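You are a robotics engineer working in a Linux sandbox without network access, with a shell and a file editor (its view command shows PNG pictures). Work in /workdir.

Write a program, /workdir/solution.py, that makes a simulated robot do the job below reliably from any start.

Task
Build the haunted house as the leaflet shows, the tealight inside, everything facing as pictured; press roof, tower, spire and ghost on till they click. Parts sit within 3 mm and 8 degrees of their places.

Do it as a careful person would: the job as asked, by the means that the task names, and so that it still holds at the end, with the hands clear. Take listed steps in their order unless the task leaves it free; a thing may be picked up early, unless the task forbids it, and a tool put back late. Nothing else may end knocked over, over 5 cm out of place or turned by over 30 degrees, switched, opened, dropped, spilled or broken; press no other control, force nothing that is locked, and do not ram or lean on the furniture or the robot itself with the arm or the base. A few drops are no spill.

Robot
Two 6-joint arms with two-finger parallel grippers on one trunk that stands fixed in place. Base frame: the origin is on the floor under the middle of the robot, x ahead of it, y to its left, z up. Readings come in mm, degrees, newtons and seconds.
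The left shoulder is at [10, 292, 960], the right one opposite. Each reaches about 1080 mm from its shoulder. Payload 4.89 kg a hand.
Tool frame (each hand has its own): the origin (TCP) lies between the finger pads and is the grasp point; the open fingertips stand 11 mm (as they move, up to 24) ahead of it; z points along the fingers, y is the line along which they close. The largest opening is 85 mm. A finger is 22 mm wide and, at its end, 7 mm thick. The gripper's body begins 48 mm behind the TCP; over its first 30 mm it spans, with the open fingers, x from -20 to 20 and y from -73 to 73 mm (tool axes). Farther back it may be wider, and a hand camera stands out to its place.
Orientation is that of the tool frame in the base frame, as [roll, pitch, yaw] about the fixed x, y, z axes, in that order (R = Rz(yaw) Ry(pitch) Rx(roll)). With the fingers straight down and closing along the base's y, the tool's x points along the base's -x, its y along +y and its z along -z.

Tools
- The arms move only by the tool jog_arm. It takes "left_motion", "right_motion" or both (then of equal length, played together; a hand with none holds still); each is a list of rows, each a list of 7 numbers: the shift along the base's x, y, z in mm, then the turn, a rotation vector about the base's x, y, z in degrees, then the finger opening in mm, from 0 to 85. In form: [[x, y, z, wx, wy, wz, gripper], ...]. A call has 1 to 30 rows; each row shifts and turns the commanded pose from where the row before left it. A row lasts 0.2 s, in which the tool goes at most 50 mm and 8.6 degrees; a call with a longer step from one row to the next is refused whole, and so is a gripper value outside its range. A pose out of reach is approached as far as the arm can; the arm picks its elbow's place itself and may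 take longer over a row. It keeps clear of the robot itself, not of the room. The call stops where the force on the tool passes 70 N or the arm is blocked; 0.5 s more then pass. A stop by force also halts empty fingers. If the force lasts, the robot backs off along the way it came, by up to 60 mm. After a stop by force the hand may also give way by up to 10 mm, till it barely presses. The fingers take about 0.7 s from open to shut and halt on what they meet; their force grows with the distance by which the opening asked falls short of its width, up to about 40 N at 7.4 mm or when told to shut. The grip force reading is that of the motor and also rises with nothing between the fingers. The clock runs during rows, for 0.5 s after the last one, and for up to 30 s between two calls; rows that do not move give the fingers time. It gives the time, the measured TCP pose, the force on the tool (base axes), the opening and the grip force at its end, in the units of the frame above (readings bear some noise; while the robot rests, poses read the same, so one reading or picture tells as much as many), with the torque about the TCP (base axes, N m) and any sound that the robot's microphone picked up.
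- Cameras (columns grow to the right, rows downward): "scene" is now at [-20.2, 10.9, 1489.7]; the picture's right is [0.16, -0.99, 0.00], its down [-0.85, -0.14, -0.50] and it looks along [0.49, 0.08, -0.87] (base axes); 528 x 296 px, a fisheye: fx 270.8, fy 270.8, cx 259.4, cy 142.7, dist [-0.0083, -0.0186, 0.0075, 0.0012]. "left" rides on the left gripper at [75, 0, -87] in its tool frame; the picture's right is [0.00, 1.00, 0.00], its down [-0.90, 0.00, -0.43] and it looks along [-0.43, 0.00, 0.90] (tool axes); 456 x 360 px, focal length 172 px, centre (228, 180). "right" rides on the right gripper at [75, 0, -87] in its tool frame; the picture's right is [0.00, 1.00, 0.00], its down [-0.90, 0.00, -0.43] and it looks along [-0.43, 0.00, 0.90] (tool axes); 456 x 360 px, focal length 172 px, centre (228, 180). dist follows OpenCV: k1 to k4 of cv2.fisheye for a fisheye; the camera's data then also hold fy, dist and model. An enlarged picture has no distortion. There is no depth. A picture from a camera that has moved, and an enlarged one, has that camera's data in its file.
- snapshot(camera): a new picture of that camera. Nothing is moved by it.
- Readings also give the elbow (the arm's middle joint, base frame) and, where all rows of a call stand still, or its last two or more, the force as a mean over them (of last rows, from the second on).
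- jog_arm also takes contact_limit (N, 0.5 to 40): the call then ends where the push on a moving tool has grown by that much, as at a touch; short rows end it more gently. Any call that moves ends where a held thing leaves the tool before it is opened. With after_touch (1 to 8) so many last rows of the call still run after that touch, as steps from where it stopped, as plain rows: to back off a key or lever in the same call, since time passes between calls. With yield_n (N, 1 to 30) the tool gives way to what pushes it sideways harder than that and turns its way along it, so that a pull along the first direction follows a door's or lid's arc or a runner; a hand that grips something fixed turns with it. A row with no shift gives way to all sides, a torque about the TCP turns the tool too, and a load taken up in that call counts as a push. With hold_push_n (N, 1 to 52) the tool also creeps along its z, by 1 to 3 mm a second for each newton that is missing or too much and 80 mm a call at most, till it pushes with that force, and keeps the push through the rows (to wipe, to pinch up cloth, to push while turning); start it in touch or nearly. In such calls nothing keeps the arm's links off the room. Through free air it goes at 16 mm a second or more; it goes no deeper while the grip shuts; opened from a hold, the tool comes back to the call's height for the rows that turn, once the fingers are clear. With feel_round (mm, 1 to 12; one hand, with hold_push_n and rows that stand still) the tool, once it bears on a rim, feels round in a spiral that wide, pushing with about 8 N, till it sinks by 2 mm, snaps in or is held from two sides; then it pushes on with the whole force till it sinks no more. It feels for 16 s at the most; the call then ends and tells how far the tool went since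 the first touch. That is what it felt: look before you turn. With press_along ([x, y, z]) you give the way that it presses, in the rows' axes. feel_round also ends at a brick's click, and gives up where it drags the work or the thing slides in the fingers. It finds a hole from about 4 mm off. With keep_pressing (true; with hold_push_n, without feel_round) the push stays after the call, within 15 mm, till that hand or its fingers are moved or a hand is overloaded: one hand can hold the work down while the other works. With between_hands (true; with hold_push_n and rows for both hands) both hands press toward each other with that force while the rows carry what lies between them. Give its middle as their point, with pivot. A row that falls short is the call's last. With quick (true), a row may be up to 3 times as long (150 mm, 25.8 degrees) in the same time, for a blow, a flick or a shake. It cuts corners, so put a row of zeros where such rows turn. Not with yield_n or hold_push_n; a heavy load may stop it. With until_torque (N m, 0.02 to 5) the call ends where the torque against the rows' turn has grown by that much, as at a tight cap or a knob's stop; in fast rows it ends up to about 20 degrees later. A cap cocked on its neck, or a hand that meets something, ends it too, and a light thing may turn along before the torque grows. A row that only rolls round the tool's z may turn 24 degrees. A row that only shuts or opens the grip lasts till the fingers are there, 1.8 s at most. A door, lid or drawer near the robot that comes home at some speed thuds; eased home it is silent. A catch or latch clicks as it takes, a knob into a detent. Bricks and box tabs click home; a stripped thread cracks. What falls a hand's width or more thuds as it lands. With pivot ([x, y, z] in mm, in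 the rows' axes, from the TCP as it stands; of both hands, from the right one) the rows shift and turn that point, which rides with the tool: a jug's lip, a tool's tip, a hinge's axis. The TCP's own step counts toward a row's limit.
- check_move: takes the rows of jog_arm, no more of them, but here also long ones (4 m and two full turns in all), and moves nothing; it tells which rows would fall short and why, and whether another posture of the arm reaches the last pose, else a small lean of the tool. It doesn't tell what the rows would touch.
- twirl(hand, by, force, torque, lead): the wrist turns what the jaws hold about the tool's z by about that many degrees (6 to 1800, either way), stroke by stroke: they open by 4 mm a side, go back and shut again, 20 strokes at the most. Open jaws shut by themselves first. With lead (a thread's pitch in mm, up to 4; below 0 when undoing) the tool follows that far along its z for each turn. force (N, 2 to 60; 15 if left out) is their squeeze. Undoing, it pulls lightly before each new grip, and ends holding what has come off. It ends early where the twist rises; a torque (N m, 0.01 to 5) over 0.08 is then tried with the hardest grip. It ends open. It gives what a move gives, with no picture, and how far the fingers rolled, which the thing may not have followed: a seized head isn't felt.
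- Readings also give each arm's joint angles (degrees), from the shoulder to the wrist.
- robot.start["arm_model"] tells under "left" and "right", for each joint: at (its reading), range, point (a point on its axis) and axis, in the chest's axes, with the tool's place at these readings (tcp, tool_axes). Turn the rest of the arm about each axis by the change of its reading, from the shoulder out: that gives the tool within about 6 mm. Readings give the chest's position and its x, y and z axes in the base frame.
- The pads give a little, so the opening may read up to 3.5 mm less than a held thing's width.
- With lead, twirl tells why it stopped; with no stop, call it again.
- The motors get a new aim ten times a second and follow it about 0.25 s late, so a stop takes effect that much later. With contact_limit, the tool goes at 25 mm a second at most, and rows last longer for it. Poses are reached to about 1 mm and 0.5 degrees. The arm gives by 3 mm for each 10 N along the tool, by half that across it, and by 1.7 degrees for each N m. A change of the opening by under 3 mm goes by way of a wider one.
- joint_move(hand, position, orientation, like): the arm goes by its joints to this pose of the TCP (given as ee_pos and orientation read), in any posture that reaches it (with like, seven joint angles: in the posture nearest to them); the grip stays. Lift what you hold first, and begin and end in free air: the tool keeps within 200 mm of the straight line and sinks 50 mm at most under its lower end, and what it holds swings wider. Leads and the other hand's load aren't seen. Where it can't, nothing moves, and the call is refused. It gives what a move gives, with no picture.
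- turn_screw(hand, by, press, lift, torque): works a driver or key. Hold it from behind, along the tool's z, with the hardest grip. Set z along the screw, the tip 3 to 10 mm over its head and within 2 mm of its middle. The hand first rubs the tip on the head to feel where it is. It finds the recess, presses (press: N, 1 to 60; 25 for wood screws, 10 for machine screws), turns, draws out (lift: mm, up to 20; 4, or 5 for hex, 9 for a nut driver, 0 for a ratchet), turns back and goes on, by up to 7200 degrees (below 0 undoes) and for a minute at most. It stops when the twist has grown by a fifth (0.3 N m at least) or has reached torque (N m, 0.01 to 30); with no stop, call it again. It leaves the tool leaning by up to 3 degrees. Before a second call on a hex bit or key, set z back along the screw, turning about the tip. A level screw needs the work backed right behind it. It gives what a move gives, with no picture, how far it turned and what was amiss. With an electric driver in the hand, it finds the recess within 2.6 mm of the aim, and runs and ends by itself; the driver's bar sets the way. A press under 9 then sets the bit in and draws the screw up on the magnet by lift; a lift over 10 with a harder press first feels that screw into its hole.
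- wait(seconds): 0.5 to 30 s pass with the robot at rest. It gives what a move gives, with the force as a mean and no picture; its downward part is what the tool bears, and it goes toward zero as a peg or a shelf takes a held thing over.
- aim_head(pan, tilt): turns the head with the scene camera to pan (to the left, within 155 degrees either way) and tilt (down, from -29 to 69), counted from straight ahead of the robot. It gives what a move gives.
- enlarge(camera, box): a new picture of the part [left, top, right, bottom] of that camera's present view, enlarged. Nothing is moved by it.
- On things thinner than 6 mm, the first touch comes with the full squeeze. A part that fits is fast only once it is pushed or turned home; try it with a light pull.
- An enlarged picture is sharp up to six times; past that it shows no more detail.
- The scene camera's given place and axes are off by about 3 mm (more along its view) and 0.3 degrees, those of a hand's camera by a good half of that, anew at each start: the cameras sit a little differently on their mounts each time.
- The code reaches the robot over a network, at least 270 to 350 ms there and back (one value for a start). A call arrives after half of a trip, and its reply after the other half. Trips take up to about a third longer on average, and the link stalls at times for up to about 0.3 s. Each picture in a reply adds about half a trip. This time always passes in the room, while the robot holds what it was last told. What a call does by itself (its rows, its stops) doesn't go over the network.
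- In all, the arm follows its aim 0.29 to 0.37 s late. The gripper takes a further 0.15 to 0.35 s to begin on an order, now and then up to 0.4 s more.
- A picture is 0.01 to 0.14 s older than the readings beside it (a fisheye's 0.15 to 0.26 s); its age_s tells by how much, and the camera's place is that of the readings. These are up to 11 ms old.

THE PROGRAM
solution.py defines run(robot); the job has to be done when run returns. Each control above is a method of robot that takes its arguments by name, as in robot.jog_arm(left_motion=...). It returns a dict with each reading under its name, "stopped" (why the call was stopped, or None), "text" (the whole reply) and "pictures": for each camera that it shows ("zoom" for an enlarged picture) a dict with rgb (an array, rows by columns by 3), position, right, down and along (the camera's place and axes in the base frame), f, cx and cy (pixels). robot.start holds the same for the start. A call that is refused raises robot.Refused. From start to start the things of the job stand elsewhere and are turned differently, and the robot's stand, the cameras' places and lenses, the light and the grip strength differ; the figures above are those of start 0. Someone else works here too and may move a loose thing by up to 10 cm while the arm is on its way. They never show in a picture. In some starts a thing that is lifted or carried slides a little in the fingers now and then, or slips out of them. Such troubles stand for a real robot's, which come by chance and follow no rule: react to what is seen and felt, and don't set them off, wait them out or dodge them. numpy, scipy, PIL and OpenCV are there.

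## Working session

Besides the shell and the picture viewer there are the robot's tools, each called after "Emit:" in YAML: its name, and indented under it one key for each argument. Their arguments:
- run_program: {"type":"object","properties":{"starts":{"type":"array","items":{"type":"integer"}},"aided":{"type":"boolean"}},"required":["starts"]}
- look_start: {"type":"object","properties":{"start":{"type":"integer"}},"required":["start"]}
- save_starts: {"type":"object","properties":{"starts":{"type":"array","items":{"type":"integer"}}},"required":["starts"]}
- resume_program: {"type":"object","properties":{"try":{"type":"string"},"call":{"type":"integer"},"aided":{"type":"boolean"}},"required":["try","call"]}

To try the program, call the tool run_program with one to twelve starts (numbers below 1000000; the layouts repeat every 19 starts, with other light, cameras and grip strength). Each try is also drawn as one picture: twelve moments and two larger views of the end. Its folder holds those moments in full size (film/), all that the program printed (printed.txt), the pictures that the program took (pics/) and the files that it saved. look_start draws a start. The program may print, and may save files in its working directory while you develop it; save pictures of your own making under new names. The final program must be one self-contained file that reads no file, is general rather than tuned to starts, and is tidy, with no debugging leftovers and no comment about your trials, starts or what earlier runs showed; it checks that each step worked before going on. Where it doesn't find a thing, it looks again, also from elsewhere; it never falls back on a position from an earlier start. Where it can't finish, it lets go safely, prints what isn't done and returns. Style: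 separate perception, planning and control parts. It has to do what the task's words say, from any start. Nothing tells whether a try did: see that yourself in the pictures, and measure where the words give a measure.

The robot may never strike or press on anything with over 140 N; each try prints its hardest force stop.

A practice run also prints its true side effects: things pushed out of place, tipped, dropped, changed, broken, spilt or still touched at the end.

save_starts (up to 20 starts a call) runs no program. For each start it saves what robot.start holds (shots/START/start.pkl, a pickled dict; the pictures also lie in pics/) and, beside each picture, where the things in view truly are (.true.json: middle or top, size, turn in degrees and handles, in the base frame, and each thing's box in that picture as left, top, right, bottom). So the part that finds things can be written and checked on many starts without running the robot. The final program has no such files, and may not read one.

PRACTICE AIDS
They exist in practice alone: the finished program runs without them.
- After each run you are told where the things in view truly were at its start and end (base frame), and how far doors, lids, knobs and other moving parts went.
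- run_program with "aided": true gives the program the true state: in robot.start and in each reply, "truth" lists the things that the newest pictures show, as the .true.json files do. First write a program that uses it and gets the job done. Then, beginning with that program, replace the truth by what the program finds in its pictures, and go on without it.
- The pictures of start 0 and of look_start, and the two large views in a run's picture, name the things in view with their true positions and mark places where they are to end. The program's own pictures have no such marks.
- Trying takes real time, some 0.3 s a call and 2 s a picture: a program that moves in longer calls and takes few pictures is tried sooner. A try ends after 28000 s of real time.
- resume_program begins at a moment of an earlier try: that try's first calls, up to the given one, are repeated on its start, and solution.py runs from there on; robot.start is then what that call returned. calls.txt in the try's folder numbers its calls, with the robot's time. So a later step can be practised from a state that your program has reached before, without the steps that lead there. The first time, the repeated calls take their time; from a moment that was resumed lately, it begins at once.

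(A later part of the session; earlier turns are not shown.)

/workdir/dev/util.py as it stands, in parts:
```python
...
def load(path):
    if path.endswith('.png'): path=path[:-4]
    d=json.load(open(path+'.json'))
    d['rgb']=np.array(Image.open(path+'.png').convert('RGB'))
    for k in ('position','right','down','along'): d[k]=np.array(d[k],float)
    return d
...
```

```bash
cd /workdir && ls && ls src dev runs && wc -l src/* dev/*.py && cat src/a_geometry.py
```

```text
dev
pics
runs
shots
solution.py
src
start0
dev:
head.py
m1.py
m2.py
m3.py
m4.py
m5.py
mech.py
mont.py
util.py
vis.py

runs:
002_start1
003_start1
004_start1
005_start1
006_start1
007_start1
008_start1
009_start1
009_start12
009_start15
009_start16
009_start18
009_start2
009_start3
009_start6

src:
a_geometry.py
b_fit.py
  281 src/a_geometry.py
  154 src/b_fit.py
   31 dev/head.py
   10 dev/m1.py
   35 dev/m2.py
   51 dev/m3.py
   17 dev/m4.py
   10 dev/m5.py
  237 dev/mech.py
   14 dev/mont.py
   38 dev/util.py
  132 dev/vis.py
 1010 total
"""Builds the haunted house of the leaflet with the right arm.

Lengths are in mm, angles in degrees, poses are 4 x 4 matrices. The file has four parts:
geometry (what the kit and the hand look like), perception, planning and control.
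"""
import itertools

import cv2
import numpy as np
from numpy.linalg import inv, norm
from scipy.spatial import ConvexHull
from scipy.spatial.transform import Rotation

# ======================================================================================
# Geometry
# ======================================================================================


def frame(x=0.0, y=0.0, z=0.0, yaw=0.0):
    c, s = np.cos(np.radians(yaw)), np.sin(np.radians(yaw))
    return np.array([[c, -s, 0, x], [s, c, 0, y], [0, 0, 1, z], [0, 0, 0, 1.0]])


def twist(vector):
    """The pose of a shift and a rotation vector."""
    pose = np.eye(4)
    pose[:3, :3] = Rotation.from_rotvec(vector[3:], degrees=True).as_matrix()
    pose[:3, 3] = vector[:3]
    return pose


def untwist(pose):
    return np.r_[pose[:3, 3], Rotation.from_matrix(pose[:3, :3]).as_rotvec(degrees=True)]


def turn(x=0.0, y=0.0, z=0.0):
    return twist([0, 0, 0, x, y, z])


def apply(pose, points):
    return np.asarray(points, float) @ pose[:3, :3].T + pose[:3, 3]


def unit(v):
    return v / np.maximum(norm(v, axis=-1, keepdims=True), 1e-9)


def wrap(angle, period=360.0):
    return (angle + period / 2) % period - period / 2


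def yaw_of(pose):
    return np.degrees(np.arctan2(pose[1, 0], pose[0, 0]))


def tilt_of(pose):
    return np.degrees(np.arccos(np.clip(pose[2, 2], -1, 1)))


def rectangle(half_x, half_y, z, x=0.0, y=0.0):
    return np.array([(x + a * half_x, y + b * half_y, z) for a, b in ((-1, -1), (1, -1), (1, 1), (-1, 1))])


def ring(radius, z, count=16, x=0.0, y=0.0):
    a = np.linspace(0, 2 * np.pi, count, endpoint=False)
    return np.c_[x + radius * np.cos(a), y + radius * np.sin(a), np.full(count, z)]


def corners(xs, ys, zs):
    return np.array(list(itertools.product(xs, ys, zs)), float)


class Shape:
    """A body made of coloured convex solids, with points along the edges that pictures show."""

    def __init__(self, step=1.5):
        self.step = step
        self.solids = []
        self.points = np.zeros((0, 3))
        self.tangents = np.zeros((0, 3))
        self.limbs = []

    def solid(self, points, colour=None):
        hull = ConvexHull(points)
        self.solids.append((hull.points[hull.vertices], np.unique(hull.equations.round(5), axis=0), colour))
        return self

    def curve(self, points, tangents):
        self.points = np.r_[self.points, points]
        self.tangents = np.r_[self.tangents, unit(tangents)]

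    def line(self, a, b):
        a, b = np.array(a, float), np.array(b, float)
        length = norm(b - a)
        end = min(0.35, 1.2 / length)
        t = np.linspace(end, 1 - end, max(2, round(length / self.step)))[:, None]
        self.curve(a + t * (b - a), np.tile(b - a, (len(t), 1)))

    def loop(self, points):
        for a, b in zip(points, np.roll(points, -1, 0)):
            self.line(a, b)

    def smooth_loop(self, points):
        self.curve(points, np.roll(points, -1, 0) - np.roll(points, 1, 0))

    def circle(self, radius, z, x=0.0, y=0.0):
        self.smooth_loop(ring(radius, z, max(12, round(2 * np.pi * radius / self.step)), x, y))

    def block(self, foot, top, colour):
        self.solid(np.r_[foot, top], colour)
        self.loop(foot)
        self.loop(top)
        for a, b in zip(foot, top):
            self.line(a, b)

    def lathe(self, profile, colour):
        """A convex body of revolution about z; its outline depends on where it is seen from."""
        self.solid(np.concatenate([ring(r, z) for r, z in profile]), colour)
        for (r0, z0), (r1, z1) in zip(profile, profile[1:]):
            length = np.hypot(r1 - r0, z1 - z0)
            count = max(1, round(length / self.step))
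            for t in (np.arange(count) + 0.5) / count:
                self.limbs.append((r0 + t * (r1 - r0), z0 + t * (z1 - z0), (z1 - z0) / length, (r0 - r1) / length))

    def vertices(self):
        return np.concatenate([solid[0] for solid in self.solids])

    def outline(self, eye):
        """Edge points and their directions for an eye given in the shape's frame."""
        points, tangents = [self.points], [self.tangents]
        if self.limbs:
            r, z, out, up = np.array(self.limbs).T
            cosine = (out * r - up * (eye[2] - z)) / np.maximum(out * np.hypot(eye[0], eye[1]), 1e-6)
            r, z, out, up, cosine = (v[np.abs(cosine) < 0.99] for v in (r, z, out, up, cosine))
            for side in (1, -1):
                a = np.arctan2(eye[1], eye[0]) + side * np.arccos(cosine)
                p = np.c_[r * np.cos(a), r * np.sin(a), z]
                points.append(p)
                tangents.append(unit(np.cross(np.c_[out * np.cos(a), out * np.sin(a), up], p - eye)))
        return np.concatenate(points), np.concatenate(tangents)

    def hides(self, eye, points, margin):
        """Which points lie behind the shape, grown by margin, as seen from the eye."""
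        hidden = np.zeros(len(points), bool)
        for _, planes, _ in self.solids:
            rate = (points - eye) @ planes[:, :3].T
            rate[np.abs(rate) < 1e-9] = 1e-9
            t = (margin - planes[:, :3] @ eye - planes[:, 3]) / rate
            hidden |= np.where(rate < 0, t, 0).max(1) < np.minimum(np.where(rate > 0, t, 1).min(1), 1)
        return hidden

    def distance(self, points):
        """A lower bound of each point's distance from the shape, negative inside."""
        return np.min([(points @ planes[:, :3].T + planes[:, 3]).max(1) for _, planes, _ in self.solids], axis=0)


def oval(radius, half_height, z, first=15, last=170):
    return [(radius * np.sin(a), z - half_height * np.cos(a)) for a in np.radians(np.linspace(first, last, 12))]


HOUSE = frame(-24, 10)          # the house's middle on the base; its front is towards -y
GHOST_PEG = frame(52, -30)
PLATE_TOP, POST_TOP, WALL_LINE = 10.0, 80.0, 33.0


def base_shape():
    shape = Shape(2.0)
    shape.solid(np.r_[rectangle(78, 62, 0), rectangle(78, 62, PLATE_TOP)], "grey")
    shape.loop(rectangle(77.7, 61.7, PLATE_TOP - 0.7))
    section = np.array([(25.25, 25.25), (30.2, 25.25), (30.2, 28.5), (35.8, 28.5), (35.8, 25.25), (40.75, 25.25),
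                        (40.75, 40.75), (25.25, 40.75), (25.25, 35.8), (28.5, 35.8), (28.5, 30.2), (25.25, 30.2)])
    for signs in itertools.product((-1, 1), repeat=2):
        post = section * signs + HOUSE[:2, 3]
        shape.solid(corners(post[[0, 6], 0], post[[0, 6], 1], (PLATE_TOP, POST_TOP)), "black")
        shape.loop(np.c_[post, np.full(len(post), POST_TOP)])
        for i in (0, 5, 6, 7):
            shape.line([*post[i], PLATE_TOP], [*post[i], POST_TOP])
        for i in (5, 6):
            shape.line([*post[i], PLATE_TOP], [*post[i + 1], PLATE_TOP])
    for y in (-26.0 - 9.5 * k for k in (1, 2, 3)):
        step = rectangle(10.85, 3.35, PLATE_TOP + 0.1, HOUSE[0, 3], y)
        shape.solid(np.r_[step, step - [0, 0, 1]], "white")
        shape.loop(step)
    shape.solid(np.r_[rectangle(4, 4, PLATE_TOP, *GHOST_PEG[:2, 3]), rectangle(4, 4, 17, *GHOST_PEG[:2, 3])], "grey")
    return shape


def tealight_shape():
    shape = Shape()
    shape.lathe([(18.9, 0), (18.9, 17.8)], "white")
    shape.circle(18.8, 17.8)
    shape.circle(18.8, 0.2)
    shape.step = 0.8
    shape.lathe(oval(3.95, 7.9, 26.1), "orange")
    return shape


def wall_shape(colour):
    shape = Shape()
    shape.block(rectangle(28, 2.5, 0), rectangle(28, 2.5, 70), colour)
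    return shape


def roof_shape():
    shape = Shape(2.0)
    shape.solid(np.r_[rectangle(44, 44, 0), rectangle(44, 44, 6)], "black")
    shape.solid(np.r_[rectangle(46, 46, 6), rectangle(46, 46, 8.7), rectangle(22, 22, 35)], "black")
    shape.loop(rectangle(45.9, 45.9, 8.7))
    shape.block(rectangle(21.9, 21.9, 35), rectangle(21.9, 21.9, 49), "black")
    shape.solid(np.r_[rectangle(6, 6, 49), rectangle(6, 6, 56)], "black")
    return shape


def tower_shape():
    shape = Shape()
    shape.block(rectangle(16.95, 16.95, 0), rectangle(16.95, 16.95, 38), "purple")
    shape.lathe([(5, 38), (5, 44)], "purple")
    return shape


def spire_shape():
    shape = Shape()
    shape.lathe([(23.95, 0), (23.95, 10), (13, 24)], "black")
    shape.lathe([(13, 24), (6.3, 40.7)], "black")
    shape.lathe([(6.3, 40.7), (2.5, 55.2)], "black")
    shape.circle(23.95, 0)
    shape.circle(23.95, 10)
    shape.step = 0.7
    shape.lathe(oval(3.1, 3.1, 61, first=30), "orange")
    return shape


def ghost_shape():
    shape = Shape(0.8)
    shape.lathe([(11.2, 22)] + oval(10.5, 10.2, 31, first=90, last=175), "white")
    shape.solid(np.r_[ring(12, 0), ring(11.2, 22)], "white")
    a = np.linspace(0, 2 * np.pi, 112, endpoint=False)
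    r = 13.3 + 1.1 * np.sin(7 * a)
    shape.smooth_loop(np.c_[r * np.cos(a), r * np.sin(a), np.zeros_like(a)])
    return shape


SHAPES = {"base": base_shape(), "tealight": tealight_shape(), "window wall": wall_shape("purple"),
          "door wall": wall_shape("orange"), "roof": roof_shape(), "tower": tower_shape(),
          "spire": spire_shape(), "ghost": ghost_shape()}


class Thing:
    def __init__(self, kind, pose, shape=None):
        self.kind, self.pose, self.shape = kind, pose, shape or SHAPES[kind]

    @property
    def middle(self):
        points = self.shape.vertices()
        return apply(self.pose, (points.min(0) + points.max(0)) / 2)

    @property
    def top(self):
        return apply(self.pose, self.shape.vertices())[:, 2].max()


DOWN = turn(y=180)              # the tool with its fingers down and its camera towards the robot
CAMERA_MOUNT = np.array([[0, -0.90278, -0.43011, 75], [1, 0, 0, 0], [0, -0.43011, 0.90278, -87], [0, 0, 0, 1]])


def fingertip(opening):
    """How far the fingertips stand ahead of the TCP; they move on an arc."""
    return np.sqrt(57.15 ** 2 - (opening / 2 - 6.5) ** 2) - 32.7


def finger_shape(opening):
    """Both fingers with their links, in the tool frame."""
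    shape, tip, half = Shape(), fingertip(opening), opening / 2
    for side in (1, -1):
        flip = [1, side, 1]
        shape.solid(corners((-11, 11), (half, half + 7), (tip, tip - 37)) * flip)
        shape.solid(corners((-8, 8), (half, half + 14), (tip - 6, tip - 37)) * flip)
        shape.solid(np.r_[corners((-19, 19), (half + 1, half + 14), (tip - 37,)),
                          corners((-14, 14), (half + 32,), (tip - 39, tip - 50)),
                          corners((-20, 20), (5, 45 + half / 2), (-70,))] * flip)
    return shape.solid(corners((-20, 20), (-38, 38), (-48, -78)))
```

```bash
cd /workdir && cat src/b_fit.py && cat dev/mech.py
```

```text
# ======================================================================================
# Perception
# ======================================================================================


class View:
    """A picture with its camera, and what may stand in the way in it."""

    def __init__(self, picture, correction=np.eye(4), occluders=()):
        self.rgb = np.ascontiguousarray(picture["rgb"][..., :3])
        self.image = cv2.GaussianBlur(self.rgb.astype(np.float32), (0, 0), 0.9)
        self.focal = picture["f"]
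        self.centre = np.array([picture["cx"], picture["cy"]]) - 0.5
        self.given = np.eye(4)
        axes = np.array([picture["right"], picture["down"], picture["along"]], float).T
        self.given[:3, :3] = Rotation.from_matrix(axes).as_matrix()
        self.given[:3, 3] = picture["position"]
        self.pose = self.given @ correction
        self.occluders = list(occluders)

    @property
    def eye(self):
        return self.pose[:3, 3]

    def local(self, points):
        return (points - self.eye) @ self.pose[:3, :3]

    def pixels(self, points):
        local = self.local(points)
        return self.centre + self.focal * local[..., :2] / np.maximum(local[..., 2:], 1e-3)

    def shows(self, pixels, border=3):
        size = np.array(self.rgb.shape[1::-1])
        return np.all((pixels > border) & (pixels < size - 1 - border), axis=-1)

    def scale(self, point):
        """Pixels to a millimetre at that point."""
        return self.focal / max(self.local(point)[2], 30.0)

    def at_height(self, pixels, z):
        rays = np.c_[(np.atleast_2d(pixels) - self.centre) / self.focal, np.ones(len(np.atleast_2d(pixels)))]
        rays = rays @ self.pose[:3, :3].T
        return self.eye + rays * ((z - self.eye[2]) / np.minimum(rays[:, 2:], -1e-3))

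    def unhidden(self, points):
        free = np.ones(len(points), bool)
        for other in self.occluders:
            back = inv(other.pose)
            margin = 0.8 if other.kind == "fingers" else -0.3
            free &= ~other.shape.hides(apply(back, self.eye), apply(back, points), margin)
        return free

    def edge_points(self, shape, pose):
        """The shape's visible edge points, and the edges' normals in the picture."""
        eye = apply(inv(pose), self.eye)
        points, tangents = shape.outline(eye)
        keep = ~shape.hides(eye, points, -0.15)
        points, tangents = apply(pose, points[keep]), tangents[keep] @ pose[:3, :3].T
        keep = self.shows(self.pixels(points)) & self.unhidden(points)
        points, tangents = points[keep], tangents[keep]
        along = unit(self.pixels(points + 0.01 * tangents) - self.pixels(points))
        return points, np.c_[-along[:, 1], along[:, 0]]

    def nearest_edges(self, pixels, normals, reach):
        """For each pixel, how far along its normal the picture has an edge, and how clear it is."""
        steps = np.arange(-int(1.5 * reach) - 3, int(1.5 * reach) + 4)
        along = np.c_[normals[:, 1], -normals[:, 0]]
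        strip = 0
        for side in (-2, 0, 2):
            at = (pixels[:, None] + steps[:, None] * normals[:, None] + side * along[:, None]).astype(np.float32)
            strip = strip + cv2.remap(self.image, at[..., 0], at[..., 1], cv2.INTER_LINEAR,
                                      borderMode=cv2.BORDER_REPLICATE) / 3
        slope = norm(strip[:, 2:] - strip[:, :-2], axis=2)
        contrast = (slope / (strip[:, 1:-1].mean(2) + 25))[:, 1:-1]
        peaks = (slope[:, 1:-1] >= slope[:, 2:]) & (slope[:, 1:-1] > slope[:, :-2])
        clarity = peaks * contrast ** 2 / (contrast ** 2 + 0.12 ** 2)
        steps = steps[2:-2]
        rows, best = np.arange(len(pixels)), np.argmax(clarity * np.exp(-0.5 * (steps / reach) ** 2), axis=1)
        a, b, c = (slope[rows, best + k] for k in range(3))
        fraction = np.clip(0.5 * (a - c) / np.minimum(a - 2 * b + c, -1e-6), -0.5, 0.5)
        return steps[best] + fraction, clarity[rows, best]

    def edge_scores(self, points, normals, blur):
        """How clear an edge across the normals the picture has at points (poses x points x 3)."""
        image = cv2.GaussianBlur(self.image, (0, 0), blur)
        gain = (blur + 0.5) / (image.mean(2, keepdims=True) + 25)
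        gx, gy = (cv2.Sobel(image, cv2.CV_32F, *axis, ksize=1) * gain for axis in ((1, 0), (0, 1)))
        tensor = np.dstack([(gx * gx).sum(2), (gx * gy).sum(2), (gy * gy).sum(2)]).astype(np.float32)
        at = self.pixels(points).astype(np.float32)
        xx, xy, yy = np.moveaxis(cv2.remap(tensor, at[..., 0], at[..., 1], cv2.INTER_LINEAR), 2, 0)
        across = xx * normals[:, 0] ** 2 + 2 * xy * normals[:, 0] * normals[:, 1] + yy * normals[:, 1] ** 2
        contrast = np.sqrt(np.maximum(2 * across - xx - yy, 0))
        return (contrast / (contrast + 0.25)).mean(1)


def sweep(view, shape, pose, pivot, ranges, step):
    """The pose that best meets the picture's edges on a grid of twists about the pivot frame."""
    points, normals = view.edge_points(shape, pose)
    if len(points) < 10:
        return pose
    thin = slice(None, None, max(1, len(points) // 120))
    points, normals = apply(inv(pivot), points[thin]), normals[thin]
    turn_step = np.degrees(step / np.percentile(norm(points, axis=1), 80))
    counts = np.ceil(np.array(ranges) / np.repeat([step, turn_step], 3)).astype(int)
    grid = np.array(list(itertools.product(*(np.linspace(-r, r, 2 * n + 1) for r, n in zip(ranges, counts)))))
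    turns = Rotation.from_rotvec(grid[:, 3:], degrees=True).as_matrix()
    moved = apply(pivot, points @ turns.transpose(0, 2, 1) + grid[:, None, :3])
    scores = view.edge_scores(moved, normals, max(1.0, 0.5 * step * view.scale(pivot[:3, 3])))
    nearness = 1 - 0.03 * ((grid / np.maximum(ranges, 1e-6)) ** 2).sum(1)
    return pivot @ twist(grid[np.argmax(scores * nearness)]) @ inv(pivot) @ pose


def edge_equations(view, shape, pose, pivot, reach):
    """Edge misfits in pixels, their weights, and their derivatives by the part's and the camera's twist."""
    points, normals = view.edge_points(shape, pose)
    if len(points) == 0:
        return np.zeros(0), np.zeros(0), np.zeros((0, 12))
    misfit, weight = view.nearest_edges(view.pixels(points), normals, reach)
    local = view.local(points)
    push = view.focal / local[:, 2:] * np.c_[normals, -(normals * local[:, :2]).sum(1) / local[:, 2]]
    pivot_push = push @ view.pose[:3, :3].T @ pivot[:3, :3]
    return misfit, weight, np.c_[pivot_push, np.radians(np.cross(apply(inv(pivot), points), pivot_push)),
                                 -push, -np.radians(np.cross(local, push))]


def fit(views, shape, pose, spread, pivot=None, camera_spread=(0,) * 6, reaches=(1.6, 1.0, 0.7, 0.5, 0.4)):
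    """Fits a pose to the views' edges, and with camera_spread also corrects the views' camera.

    spread tells how far the pose may be off, as a twist about the pivot frame (its own by default).
    Returns the pose and the share of its visible edges that the pictures bear out.
    """
    pivot = pose if pivot is None else pivot
    stiffness = 1 / np.maximum(np.r_[spread, camera_spread], 1e-4) ** 2
    total, share = np.zeros(12), 0.0
    for reach in reaches:
        pixels = max(2.0, reach * np.mean([view.scale(pose[:3, 3]) for view in views]))
        misfit, clarity, slopes = map(np.concatenate, zip(*(edge_equations(view, shape, pose, pivot, pixels)
                                                            for view in views)))
        if len(misfit) < 10:
            return pose, 0.0
        change = np.zeros(12)
        for width in pixels * np.array([1, 0.7, 0.5, 0.5]):
            weight = 0.1 * clarity / (1 + ((misfit - slopes @ change) / width) ** 2) ** 2
            change = np.linalg.solve((slopes.T * weight) @ slopes + np.diag(stiffness),
                                     (slopes.T * weight) @ misfit - stiffness * total)
        total += change
        move = pivot @ twist(change[:6]) @ inv(pivot)
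        pose, pivot = move @ pose, move @ pivot
        for view in views if any(camera_spread) else ():
            view.pose = view.pose @ twist(change[6:])
        share = np.mean((np.abs(misfit - slopes @ change) < 0.7 * pixels) & (clarity > 0.25))
    return pose, share


def say(*a):
    print(*[np.round(x, 2).tolist() if isinstance(x, (np.ndarray, float)) else x for x in a])


def tool_pose(x, y, z, heading):
    return frame(x, y, z, heading) @ DOWN


class Arm:
    def __init__(self, robot, side):
        self.robot, self.side, self.reading = robot, side, robot.start
        self.aim = self.pose
        self.opening = 85.0
        self.heading = yaw_of(self.aim @ DOWN)

    def read(self, name):
        return np.array(self.reading[self.side + "_" + name], float)

    @property
    def pose(self):
        pose = frame(*self.read("ee_pos"))
        pose[:3, :3] = Rotation.from_euler("xyz", self.read("orientation"), degrees=True).as_matrix()
        return pose

    def j1(self, xy):
        d = np.array(xy[:2]) - [60, -420]
        return np.degrees(np.arctan2(d[1], d[0]) - np.arcsin(134 / norm(d)))

    def jog(self, rows, **options):
        self.reading = self.robot.jog_arm(**{self.side + "_motion": [[float(v) for v in r] for r in rows]}, **options)
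        extra = [l for l in self.reading["text"].split("\n") if not l.startswith(("left_", "right_", "t:", "chest", "head", "right joints", "left joints"))]
        if extra or options or self.reading["stopped"]:
            say("   jog", self.reading["t"], options, self.read("ee_pos"), self.read("wrist_force"), self.read("ft_torque"), self.read("gripper_width"), self.reading["stopped"], extra)
        return self.reading["stopped"] or any("out of reach" in k for k in self.reading)

    def go(self, target, opening=None, speed=40.0, rest=1, **options):
        if opening is not None:
            self.opening = opening
        mid = self.j1(target[:3, 3]) if self.side == "right" else 0
        heading = mid + wrap(yaw_of(target @ DOWN) - mid)
        lean0 = inv(frame(yaw=self.heading)) @ self.aim @ DOWN
        lean1 = inv(frame(yaw=heading)) @ target @ DOWN
        l0, l1 = untwist(lean0)[3:], untwist(lean1)[3:]
        shift = target[:3, 3] - self.aim[:3, 3]
        size = max(norm(shift) / speed, (abs(heading - self.heading) + norm(l1 - l0)) / 7.5)
        n = max(1, int(np.ceil(size * 1.3)) + (size > 0.5))
        w = np.minimum(1, np.minimum(np.arange(n) + .5, n - np.arange(n) - .5) / max(1, n * 0.22)); s = np.r_[0, np.cumsum(w)] / w.sum()
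        Rs = [(frame(yaw=self.heading + t * (heading - self.heading)) @ turn(*(l0 + t * (l1 - l0)))) for t in s]
        rows = [[*(shift * (s[i + 1] - s[i])), *untwist(Rs[i + 1] @ inv(Rs[i]))[3:], self.opening] for i in range(n)]
        rows += [[0] * 6 + [self.opening]] * rest
        self.aim, self.heading = target.copy(), heading
        for i in range(0, len(rows), 30):
            if self.jog(rows[i:i + 30], **options):
                self.resync()
                return False
        return True

    def resync(self):
        self.aim = self.pose
        self.heading += wrap(yaw_of(self.aim @ DOWN) - self.heading)

    def grip(self, opening):
        self.opening = opening
        self.jog([[0] * 6 + [opening]])

    def settle(self, target, tol=0.35, tries=6, lever=30):
        for i in range(tries):
            tip = np.array([0, 0, lever])
            e = apply(target, tip) - apply(self.pose, tip)
            w = untwist(target @ inv(self.pose))[3:]
            say("   settle", e, w)
            if norm(e[:2]) < tol and norm(w) < 0.5 and abs(e[2]) < 1.2:
                return True
            g = 0.6 if i else 0.4
            nxt = turn(*(w * g)) @ self.aim
            nxt[:3, 3] = self.aim[:3, 3] + g * (target[:3, 3] - self.pose[:3, 3])
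            self.go(nxt)
        return False


class Job:
    def __init__(self, robot):
        self.robot = robot
        self.arm = Arm(robot, "right")
        self.fix = np.eye(4)
        self.n = 0
        self.placed = []

    def look(self, points, others=(), pad=1.25):
        cam = self.arm.pose @ CAMERA_MOUNT
        c = apply(inv(cam), points)
        uv = np.array([228, 180]) + 172 * c[:, :2] / c[:, 2:]
        mid = (uv.min(0) + uv.max(0)) / 2
        k = np.clip(((uv.max(0) - uv.min(0)) * pad / [456, 360]).max(), 1 / 6, 1)
        half = k * np.array([228, 180])
        mid = np.clip(mid, half, [456, 360] - half)
        r = self.robot.enlarge(camera="right", box=[int(round(v)) for v in np.r_[mid - half, mid + half]])
        self.truth = r.get("truth", [])
        v = View(r["pictures"]["zoom"], self.fix, list(others) + [Thing("fingers", self.arm.pose, finger_shape(float(self.arm.read("gripper_width"))))])
        v.tool = self.arm.pose
        say("   mount", untwist(inv(cam) @ v.given))
        return v

    def draw(self, v, shape, pose, name):
        im = (255 * (v.rgb / 255.) ** 0.7).astype(np.uint8)
        for u in v.pixels(v.edge_points(shape, pose)[0]):
            cv2.circle(im, tuple(int(round(x)) for x in u * 8), 6, (255, 0, 0), -1, cv2.LINE_AA, 3)
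        self.n += 1
        cv2.imwrite(f"ov{self.n:02d}_{name.replace(' ', '_')}.png", im[..., ::-1])

    def tell(self, kind):
        for t in self.arm.reading.get("truth", []):
            if kind in t["name"]:
                say("   TRUTH", t["name"], t["centre"], t["yaw"], t["tilt"], t["foot_top_z"])

    def coarse(self, kind, k=0):
        ts = [t for t in self.arm.reading["truth"] if kind in t["name"] and not any(norm(np.array(t["centre"]) - p.middle) < 8 for p in self.placed)]
        t = sorted(ts, key=lambda t: t["centre"][0])[-1]
        return Thing(kind, frame(*t["centre"][:2], t["foot_top_z"][0], t["yaw"]))

    def travel(self, target, z, opening=None):
        a = self.arm
        if a.aim[2, 3] < z - 1:
            a.go(frame(z=z - a.aim[2, 3]) @ a.aim, rest=0)
        a.go(frame(z=max(z - target[2, 3], 0)) @ target, opening, rest=int(z <= target[2, 3]))
        if z > target[2, 3]:
            a.go(target, speed=25)

    def calibrate(self):
        base = self.coarse("base")
        views = []
        for h, lean in ((0, 0), (-80, 0), (80, 0), (0, 20)):
            p = base.pose[:3, 3] + [0, 0, 165]
            self.travel(frame(*p, h) @ turn(y=-lean) @ frame(-lean * 2) @ DOWN, 900)
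            views.append(self.look(apply(base.pose, base.shape.vertices()), pad=1.1))
        pose = base.pose
        pose, q = fit(views, base.shape, pose, (3, 3, 3, .01, .01, 3), camera_spread=(3, 3, 3, .3, .3, .3), reaches=(3, 3, 2, 2, 1.5, 1, 1, .7, .5))
        self.fix = inv(views[0].given) @ views[0].pose
        say("calib", untwist(pose), q, untwist(self.fix))
        for v in views[::3]:
            self.draw(v, base.shape, pose, "calib")
        base.pose = pose
        self.base = base

    def refit(self, thing, v, wide=3):
        pose = sweep(v, thing.shape, thing.pose, thing.pose, (wide, wide, 0, 0, 0, wide), 0.8)
        pose, q = fit([v], thing.shape, pose, (3, 3, .01, .01, .01, 3))
        say("refit", thing.kind, pose[:3, 3], yaw_of(pose), "q", q, "change", untwist(inv(thing.pose) @ pose))
        self.draw(v, thing.shape, pose, thing.kind)
        thing.pose = pose

    def inhand(self, thing, rel, tip):
        tool = self.arm.pose
        v = self.look(apply(tool @ rel, thing.shape.vertices()))
        pivot = tool @ frame(z=tip - 8)
        pose = sweep(v, thing.shape, tool @ rel, pivot, (3, 0, 3, 0, 3, 0), 0.8)
        pose, q = fit([v], thing.shape, pose, (2, .5, 2, .5, 2, 1.), pivot)
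        say("inhand", thing.kind, "q", q, "change", untwist(inv(pivot) @ pose @ inv(tool @ rel) @ pivot))
        self.draw(v, thing.shape, pose, "hand_" + thing.kind)
        pose, q = fit([v], thing.shape, pose, (2, .5, .01, .01, .01, 1.), pivot) if 0 else (pose, q)
        return inv(tool) @ pose

    def step(self, kind, goal, width, tipz, wide, turns, entry, force):
        a = self.arm
        say("=====", kind, a.reading["t"])
        thing = self.coarse(kind)
        top = max([self.base.top] + [p.top for p in self.placed])
        tip = fingertip(width)
        sym = {"tealight": 0, "spire": 0, "roof": 90, "tower": 90, "window wall": 180}.get(kind, 360)
        if sym == 0:
            thing.pose = frame(*thing.pose[:3, 3], 0); sym = 90
        cost = lambda T: abs(wrap(yaw_of(T @ DOWN) - a.j1(T[:3, 3])))
        options = [(tool_pose(0, 0, tipz + tip, h), goal @ frame(yaw=s)) for h in turns for s in range(0, 360, sym)]
        grasp, goal = min(options, key=lambda o: max(cost(thing.pose @ o[0]), cost(self.base.pose @ o[1] @ o[0])) + .1 * cost(thing.pose @ o[0]))
        hover = thing.pose @ grasp; hover[2, 3] = max(thing.top + 50, 845)
        self.travel(hover, top + 60, 85)
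        self.refit(thing, self.look(apply(thing.pose, thing.shape.vertices())))
        a.go(frame(z=12) @ thing.pose @ grasp, wide, speed=20)
        a.go(thing.pose @ grasp, contact_limit=8)
        a.settle(thing.pose @ grasp, 0.7, 3, 10)
        a.grip(0)
        a.jog([[0] * 7] * 2)
        say("gripped", a.read("gripper_width"), a.read("finger_force"), a.read("wrist_force"), a.read("ee_pos"))
        rel = inv(a.pose) @ thing.pose; rel[1, 3] = 0
        a.go(frame(z=25) @ a.aim, speed=8)
        rel = self.inhand(thing, rel, tip)
        self.tell(kind)
        lift = max(entry + 15, top + 20 - (self.base.pose @ goal)[2, 3])
        target = self.base.pose @ goal @ inv(rel)
        self.travel(frame(z=lift) @ target, top + 25 + tipz + tip)
        rel = self.inhand(thing, rel, tip)
        thing.pose = a.pose @ rel
        self.refit(self.base, self.look(apply(self.base.pose, self.base.shape.vertices()), self.placed + [thing], 1.05))
        target = self.base.pose @ goal @ inv(rel)
        a.go(frame(z=entry + 3) @ target, speed=10)
        a.settle(frame(z=entry + 3) @ target, lever=tipz + tip)
        self.tell(kind)
        def state():
            return untwist(inv(self.base.pose @ goal) @ a.pose @ rel)
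        a.go(frame(z=-entry - 6) @ a.aim, speed=3, contact_limit=5)
        say("down", state())
        if state()[2] > entry - 1.5:
            a.jog([[0] * 7] * 5, hold_push_n=force or 10, feel_round=3); a.resync()
            say("felt", state())
        if state()[2] > 1 and not force:
            a.go(frame(z=-state()[2] - 2) @ a.aim, speed=3, contact_limit=10)
            say("down2", state())
        if force:
            a.jog([[0] * 7] * 10, hold_push_n=force); a.resync()
            say("pressed", state())
        self.tell(kind); self.tell("base")
        a.grip(wide)
        a.go(frame(z=70) @ a.aim, speed=20)
        a.grip(85)
        thing.pose = self.base.pose @ goal
        v = self.look(apply(thing.pose, thing.shape.vertices()), self.placed + [self.base])
        pose, q = fit([v], thing.shape, thing.pose, (2, 2, 2, 1, 1, 2))
        say("result", q, untwist(inv(thing.pose) @ pose)); self.draw(v, thing.shape, pose, "res_" + kind)
        self.tell(kind)
        self.placed.append(thing)


def run(robot):
    left = Arm(robot, "left")
    left.go(tool_pose(450, 400, 1080, 0))
    job = Job(robot)
    job.calibrate()
    job.step("tealight", HOUSE @ frame(z=10), 38, 6, 52, [0], 3, 0)
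    for yaw in (90, 180, 270):
        job.step("window wall", HOUSE @ frame(yaw=yaw) @ frame(0, -33, 10), 5, 50, 22, [0, 180], 70, 0)
    job.step("door wall", HOUSE @ frame(0, -33, 10), 5, 50, 22, [0, 180], 70, 0)
    job.step("roof", HOUSE @ frame(z=74), 44, 36.5, 62, [0, 90, 180, 270], 6, 25)
    job.step("tower", HOUSE @ frame(z=123), 34, 12, 52, [0, 90, 180, 270], 8, 25)
    job.step("spire", HOUSE @ frame(z=161), 48, 1.5, 64, [0, 90, 180, 270], 7, 25)
    job.step("ghost", GHOST_PEG @ frame(z=10), 24, 10, 42, [180], 7, 25)
```

```bash
cd /workdir && ls runs/009_start1/pics runs/009_start2/pics && cat dev/mont.py dev/util.py && python3 dev/mont.py 3 180 1 $(for s in 1 2 3 6; do ls runs/009_start$s/pics/*.png | grep -v 000_ | head -3; done)
```

```text
runs/009_start1/pics:
000_left.json
000_left.png
000_right.json
000_right.png
000_scene.json
000_scene.png
004_right.json
004_right.png
006_zoom.json
006_zoom.png
007_zoom.json
007_zoom.png
011_zoom.json
011_zoom.png
014_zoom.json
014_zoom.png
016_zoom.json
016_zoom.png

runs/009_start2/pics:
000_left.json
000_left.png
000_right.json
000_right.png
000_scene.json
000_scene.png
003_right.json
003_right.png
006_zoom.json
006_zoom.png
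007_zoom.json
007_zoom.png
import sys,glob
from PIL import Image, ImageDraw
def mont(files,cols,out,rot=0,scale=1):
    ims=[Image.open(f).convert('RGB').rotate(rot) for f in files]
    w=int(max(i.width for i in ims)*scale); h=int(max(i.height for i in ims)*scale)
    rows=(len(ims)+cols-1)//cols
    W=Image.new('RGB',(w*cols,h*rows))
    for i,im in enumerate(ims):
        im=im.resize((int(im.width*scale),int(im.height*scale)),Image.LANCZOS)
        ImageDraw.Draw(im).text((2,2),files[i].split('/')[-1][:-4],fill=(0,255,255))
        W.paste(im,((i%cols)*w,(i//cols)*h))
    W.save(out)
if __name__=='__main__':
    mont(sys.argv[4:],int(sys.argv[1]),'/workdir/pics/m.png',int(sys.argv[2]),float(sys.argv[3]))
import json,numpy as np,cv2,glob
from PIL import Image
def load(path):
    if path.endswith('.png'): path=path[:-4]
    d=json.load(open(path+'.json'))
    d['rgb']=np.array(Image.open(path+'.png').convert('RGB'))
    for k in ('position','right','down','along'): d[k]=np.array(d[k],float)
    return d
def proj(p,X):
    R=np.array([p['right'],p['down'],p['along']])
    c=(np.asarray(X,float)-p['position'])@R.T
    return np.stack([p['cx']+p['f']*c[...,0]/c[...,2],p['cy']+p['f']*c[...,1]/c[...,2]],-1)
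def rect(p,o,ax,ay,rx,ry,s=5,grid=10):
    xs=np.arange(rx[0],rx[1],1/s); ys=np.arange(ry[1],ry[0],-1/s)
    X=np.array(o)+xs[None,:,None]*np.array(ax)+ys[:,None,None]*np.array(ay)
    uv=(proj(p,X)-0.5).astype(np.float32)
    im=cv2.remap(p['rgb'],uv[...,0],uv[...,1],cv2.INTER_CUBIC)
    im=(255*(im/255.)**0.6).astype(np.uint8)
    ov=im.copy()
    for x in range(int(np.ceil(rx[0]/grid))*grid,int(rx[1]),grid):
        u=int(round((x-rx[0])*s)); cv2.line(ov,(u,0),(u,im.shape[0]),(0,255,255),1); cv2.putText(im,str(x),(u+1,10),0,0.35,(255,255,0))
    for y in range(int(np.ceil(ry[0]/grid))*grid,int(ry[1]),grid):
        v=int(round((ry[1]-y)*s)); cv2.line(ov,(0,v),(im.shape[1],v),(0,255,255),1); cv2.putText(im,str(y),(0,v-1),0,0.35,(255,255,0))
    return cv2.addWeighted(im,0.75,ov,0.25,0)
def axes(yaw):
    a=np.radians(yaw); return np.array([np.cos(a),np.sin(a),0]),np.array([-np.sin(a),np.cos(a),0])
def tile(ims,cols,out='/workdir/pics/m.png'):
    w=max(i.shape[1] for i in ims); h=max(i.shape[0] for i in ims); rows=(len(ims)+cols-1)//cols
    W=np.zeros((h*rows,w*cols,3),np.uint8)
    for k,i in enumerate(ims): W[(k//cols)*h:(k//cols)*h+i.shape[0],(k%cols)*w:(k%cols)*w+i.shape[1]]=i
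    Image.fromarray(W).save(out)
def proj_any(p,X):
    if 'dist' not in p: return proj(p,X)
    R=np.array([p['right'],p['down'],p['along']])
    c=(np.asarray(X,float)-p['position'])@R.T
    r=np.hypot(c[...,0],c[...,1]); th=np.arctan2(r,c[...,2]); k=p['dist']
    td=th*(1+k[0]*th**2+k[1]*th**4+k[2]*th**6+k[3]*th**8)
    return np.stack([p['cx']+p['f']*td*c[...,0]/r,p['cy']+p['fy']*td*c[...,1]/r],-1)
```

```bash
cd /workdir && cat solution.py | tail -60; ls shots/0 shots/0/pics; python3 -c "
import json;d=json.load(open('shots/0/pics/000_scene.true.json'));print(json.dumps(d)[:3000])"
```

```text
import numpy as np, time
from scipy.spatial.transform import Rotation as Rot
D = Rot.from_euler('xyz',[180,0,180],degrees=True)
CAMP=np.array([75,0,-87.]); CAMR=np.array([[0,1,0],[-.9028,0,-.4302],[-.4302,0,.9028]])
CMD={}
def pose(r, h):
    return np.array(r[h+'_ee_pos']), Rot.from_euler('xyz', r[h+'_orientation'], degrees=True)

def move(robot, r, h, p, R, g=85, still=1, **kw):
    p0,R0 = CMD.get(h) or pose(r,h)
    d = np.array(p)-p0; w = (R*R0.inv()).as_rotvec(degrees=True)
    n = int(max(1,np.ceil(np.linalg.norm(d)/45), np.ceil(np.linalg.norm(w)/8)))
    rows=[list(d/n)+list(w/n)+[g]]*n+[[0]*6+[g]]*still
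    for i in range(0,len(rows),30):
        r = robot.jog_arm(**{h+'_motion':rows[i:i+30]},**kw)
    CMD[h]=(np.array(p,float),R)
    print('move',r['t'],np.round(p,1),r[h+'_ee_pos'],r[h+'_orientation'],r[h+'_gripper_width'],r['stopped'])
    return r
def zoom(robot,r,h,X,size):
    p,R=pose(r,h)
    c=CAMR@(R.inv().apply(np.array(X)-p)-CAMP)
    u=228+172*c[0]/c[2]; v=180+172*c[1]/c[2]
    w=max(38,172*size/c[2]/2*456/360); hh=w*360/456
    u=np.clip(u,w,456-w); v=np.clip(v,hh,360-hh)
    return robot.enlarge(camera=h,box=[int(u-w),int(v-hh),int(u+w),int(v+hh)])
def look_pose(X,dist,yaw,pitch,up=20):
    """tool turned by yaw, pitched; X lies 'up' degrees above the camera's axis"""
    R=Rot.from_euler('z',yaw,degrees=True)*Rot.from_euler('y',-pitch,degrees=True)*D
    d=CAMR.T@np.array([0,-np.sin(np.radians(up)),np.cos(np.radians(up))])
    cam=np.array(X)-R.apply(d)*dist
    return cam-R.apply(CAMP),R
def run(robot):
    import builtins
    r = robot.start
    r = move(robot,r,'left',[450,400,1080],D)
    r = move(robot,r,'right',[560,-280,1170],D)
    robot.snapshot(camera='right')
    w=[t for t in r['truth'] if t['name']=='door wall'][0]['centre']
    cx,cy=w[0]+29,w[1]-162
    r = move(robot,r,'right',[cx+20,cy-20,1130],D)
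    robot.enlarge(camera='right',box=[64,0,292,180])
    robot.enlarge(camera='right',box=[184,0,412,180])
    if abs(w[0]-688)<1 and abs(w[1]+88)<1:
        r = move(robot,r,'right',[560,-200,1000],D,40)
        RL=Rot.from_euler('z',-90,degrees=True)*Rot.from_euler('y',-64.5,degrees=True)*D
        r=move(robot,r,'left',[520,200,1130],RL,still=4)
        robot.enlarge(camera='left',box=[114,30,342,210])
        r = move(robot,r,'right',[560,-200,1000],Rot.from_euler('z',90,degrees=True)*D,40)
        robot.enlarge(camera='left',box=[114,30,342,210])
        r = move(robot,r,'right',[700,-150,900],Rot.from_euler('z',160,degrees=True)*D,85)
        zoom(robot,r,'right',[688,-88,778],110)
shots/0:
pics
start.pkl

shots/0/pics:
000_left.json
000_left.png
000_left.true.json
000_right.json
000_right.png
000_right.true.json
000_scene.json
000_scene.png
000_scene.true.json
{"time_s": 0.0, "things": [{"name": "house base", "centre": [837.0, -216.0, 780.0], "size": [156.0, 124.0, 80.0], "yaw": -1.0, "tilt": 0, "foot_top_z": [740.0, 820.0], "box": [331, 46, 363, 81]}, {"name": "door wall", "centre": [689.0, -88.0, 778.0], "size": [56.0, 8.0, 70.0], "yaw": -90.0, "tilt": 0, "foot_top_z": [743.0, 813.0], "box": [309, 71, 327, 87]}, {"name": "window wall", "centre": [734.0, -88.0, 778.0], "size": [56.0, 5.0, 70.0], "yaw": -90.0, "tilt": 0, "foot_top_z": [743.0, 813.0], "box": [309, 63, 326, 75]}, {"name": "window wall", "centre": [779.0, -88.0, 778.0], "size": [56.0, 5.0, 70.0], "yaw": -90.0, "tilt": 0, "foot_top_z": [743.0, 813.0], "box": [310, 56, 327, 67]}, {"name": "window wall", "centre": [824.0, -88.0, 778.0], "size": [56.0, 5.0, 70.0], "yaw": -90.0, "tilt": 0, "foot_top_z": [743.0, 813.0], "box": [311, 48, 327, 58]}, {"name": "battery tealight", "centre": [588.0, -78.0, 757.0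], "size": [38.0, 38.0, 34.0], "yaw": 43.0, "tilt": 0, "foot_top_z": [740.0, 774.0], "box": [306, 100, 318, 110]}, {"name": "house roof", "centre": [654.0, -205.0, 768.0], "size": [92.0, 92.0, 57.0], "yaw": 57.0, "tilt": 0, "foot_top_z": [740.0, 797.0], "box": [329, 83, 362, 112]}, {"name": "house tower", "centre": [677.0, -343.0, 762.0], "size": [34.0, 34.0, 45.0], "yaw": -53.0, "tilt": 0, "foot_top_z": [740.0, 785.0], "box": [373, 89, 388, 105]}, {"name": "tower spire", "centre": [611.0, -398.0, 770.0], "size": [48.0, 48.0, 60.0], "yaw": 178.0, "tilt": 0, "foot_top_z": [740.0, 800.0], "box": [387, 104, 401, 121]}, {"name": "yard ghost", "centre": [547.0, -154.0, 761.0], "size": [29.0, 29.0, 41.0], "yaw": -19.0, "tilt": 0, "foot_top_z": [740.0, 781.0], "box": [327, 111, 337, 122]}, {"name": "grinning pumpkin", "centre": [636.0, 72.0, 755.0], "size": [34.0, 34.0, 29.0], "yaw": -76.0, "tilt": 0, "foot_top_z": [740.0, 769.0], "box": [267, 84, 276, 93]}, {"name": "toy candle", "centre": [738.0, 102.0, 770.0], "size": [12.0, 12.0, 54.0], "yaw": -90.0, "tilt": 0, "foot_top_z": [743.0, 797.0]}, {"name": "top hat", "centre": [631.0, 157.0, 753.0], "size": [38.0, 38.0, 27.0], "yaw": -90.0, "tilt": 0, "foot_top_z": [740.0, 767.0], "box": [244, 82, 254, 93]}, {"name": "picket fence", "centre": [781.0, 64.0, 766.0], "size": [48.0, 6.0, 46.0], "yaw": -90.0, "tilt": 0, "foot_top_z": [743.0, 789.0], "box": [273, 55, 285, 64]}, {"name": "picket fence", "centre": [781.0, 140.0, 766.0], "size": [48.0, 6.0, 46.0], "yaw": -90.0, "tilt": 0, "foot_top_z": [743.0, 789.0], "box": [254, 53, 266, 61]}, {"name": "grave cross", "centre": [836.0, 64.0, 779.0], "size": [38.0, 8.0, 72.0], "yaw": -90.0, "tilt": 0, "foot_top_z": [743.0, 815.0], "box": [276, 41, 286, 54]}]}
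```

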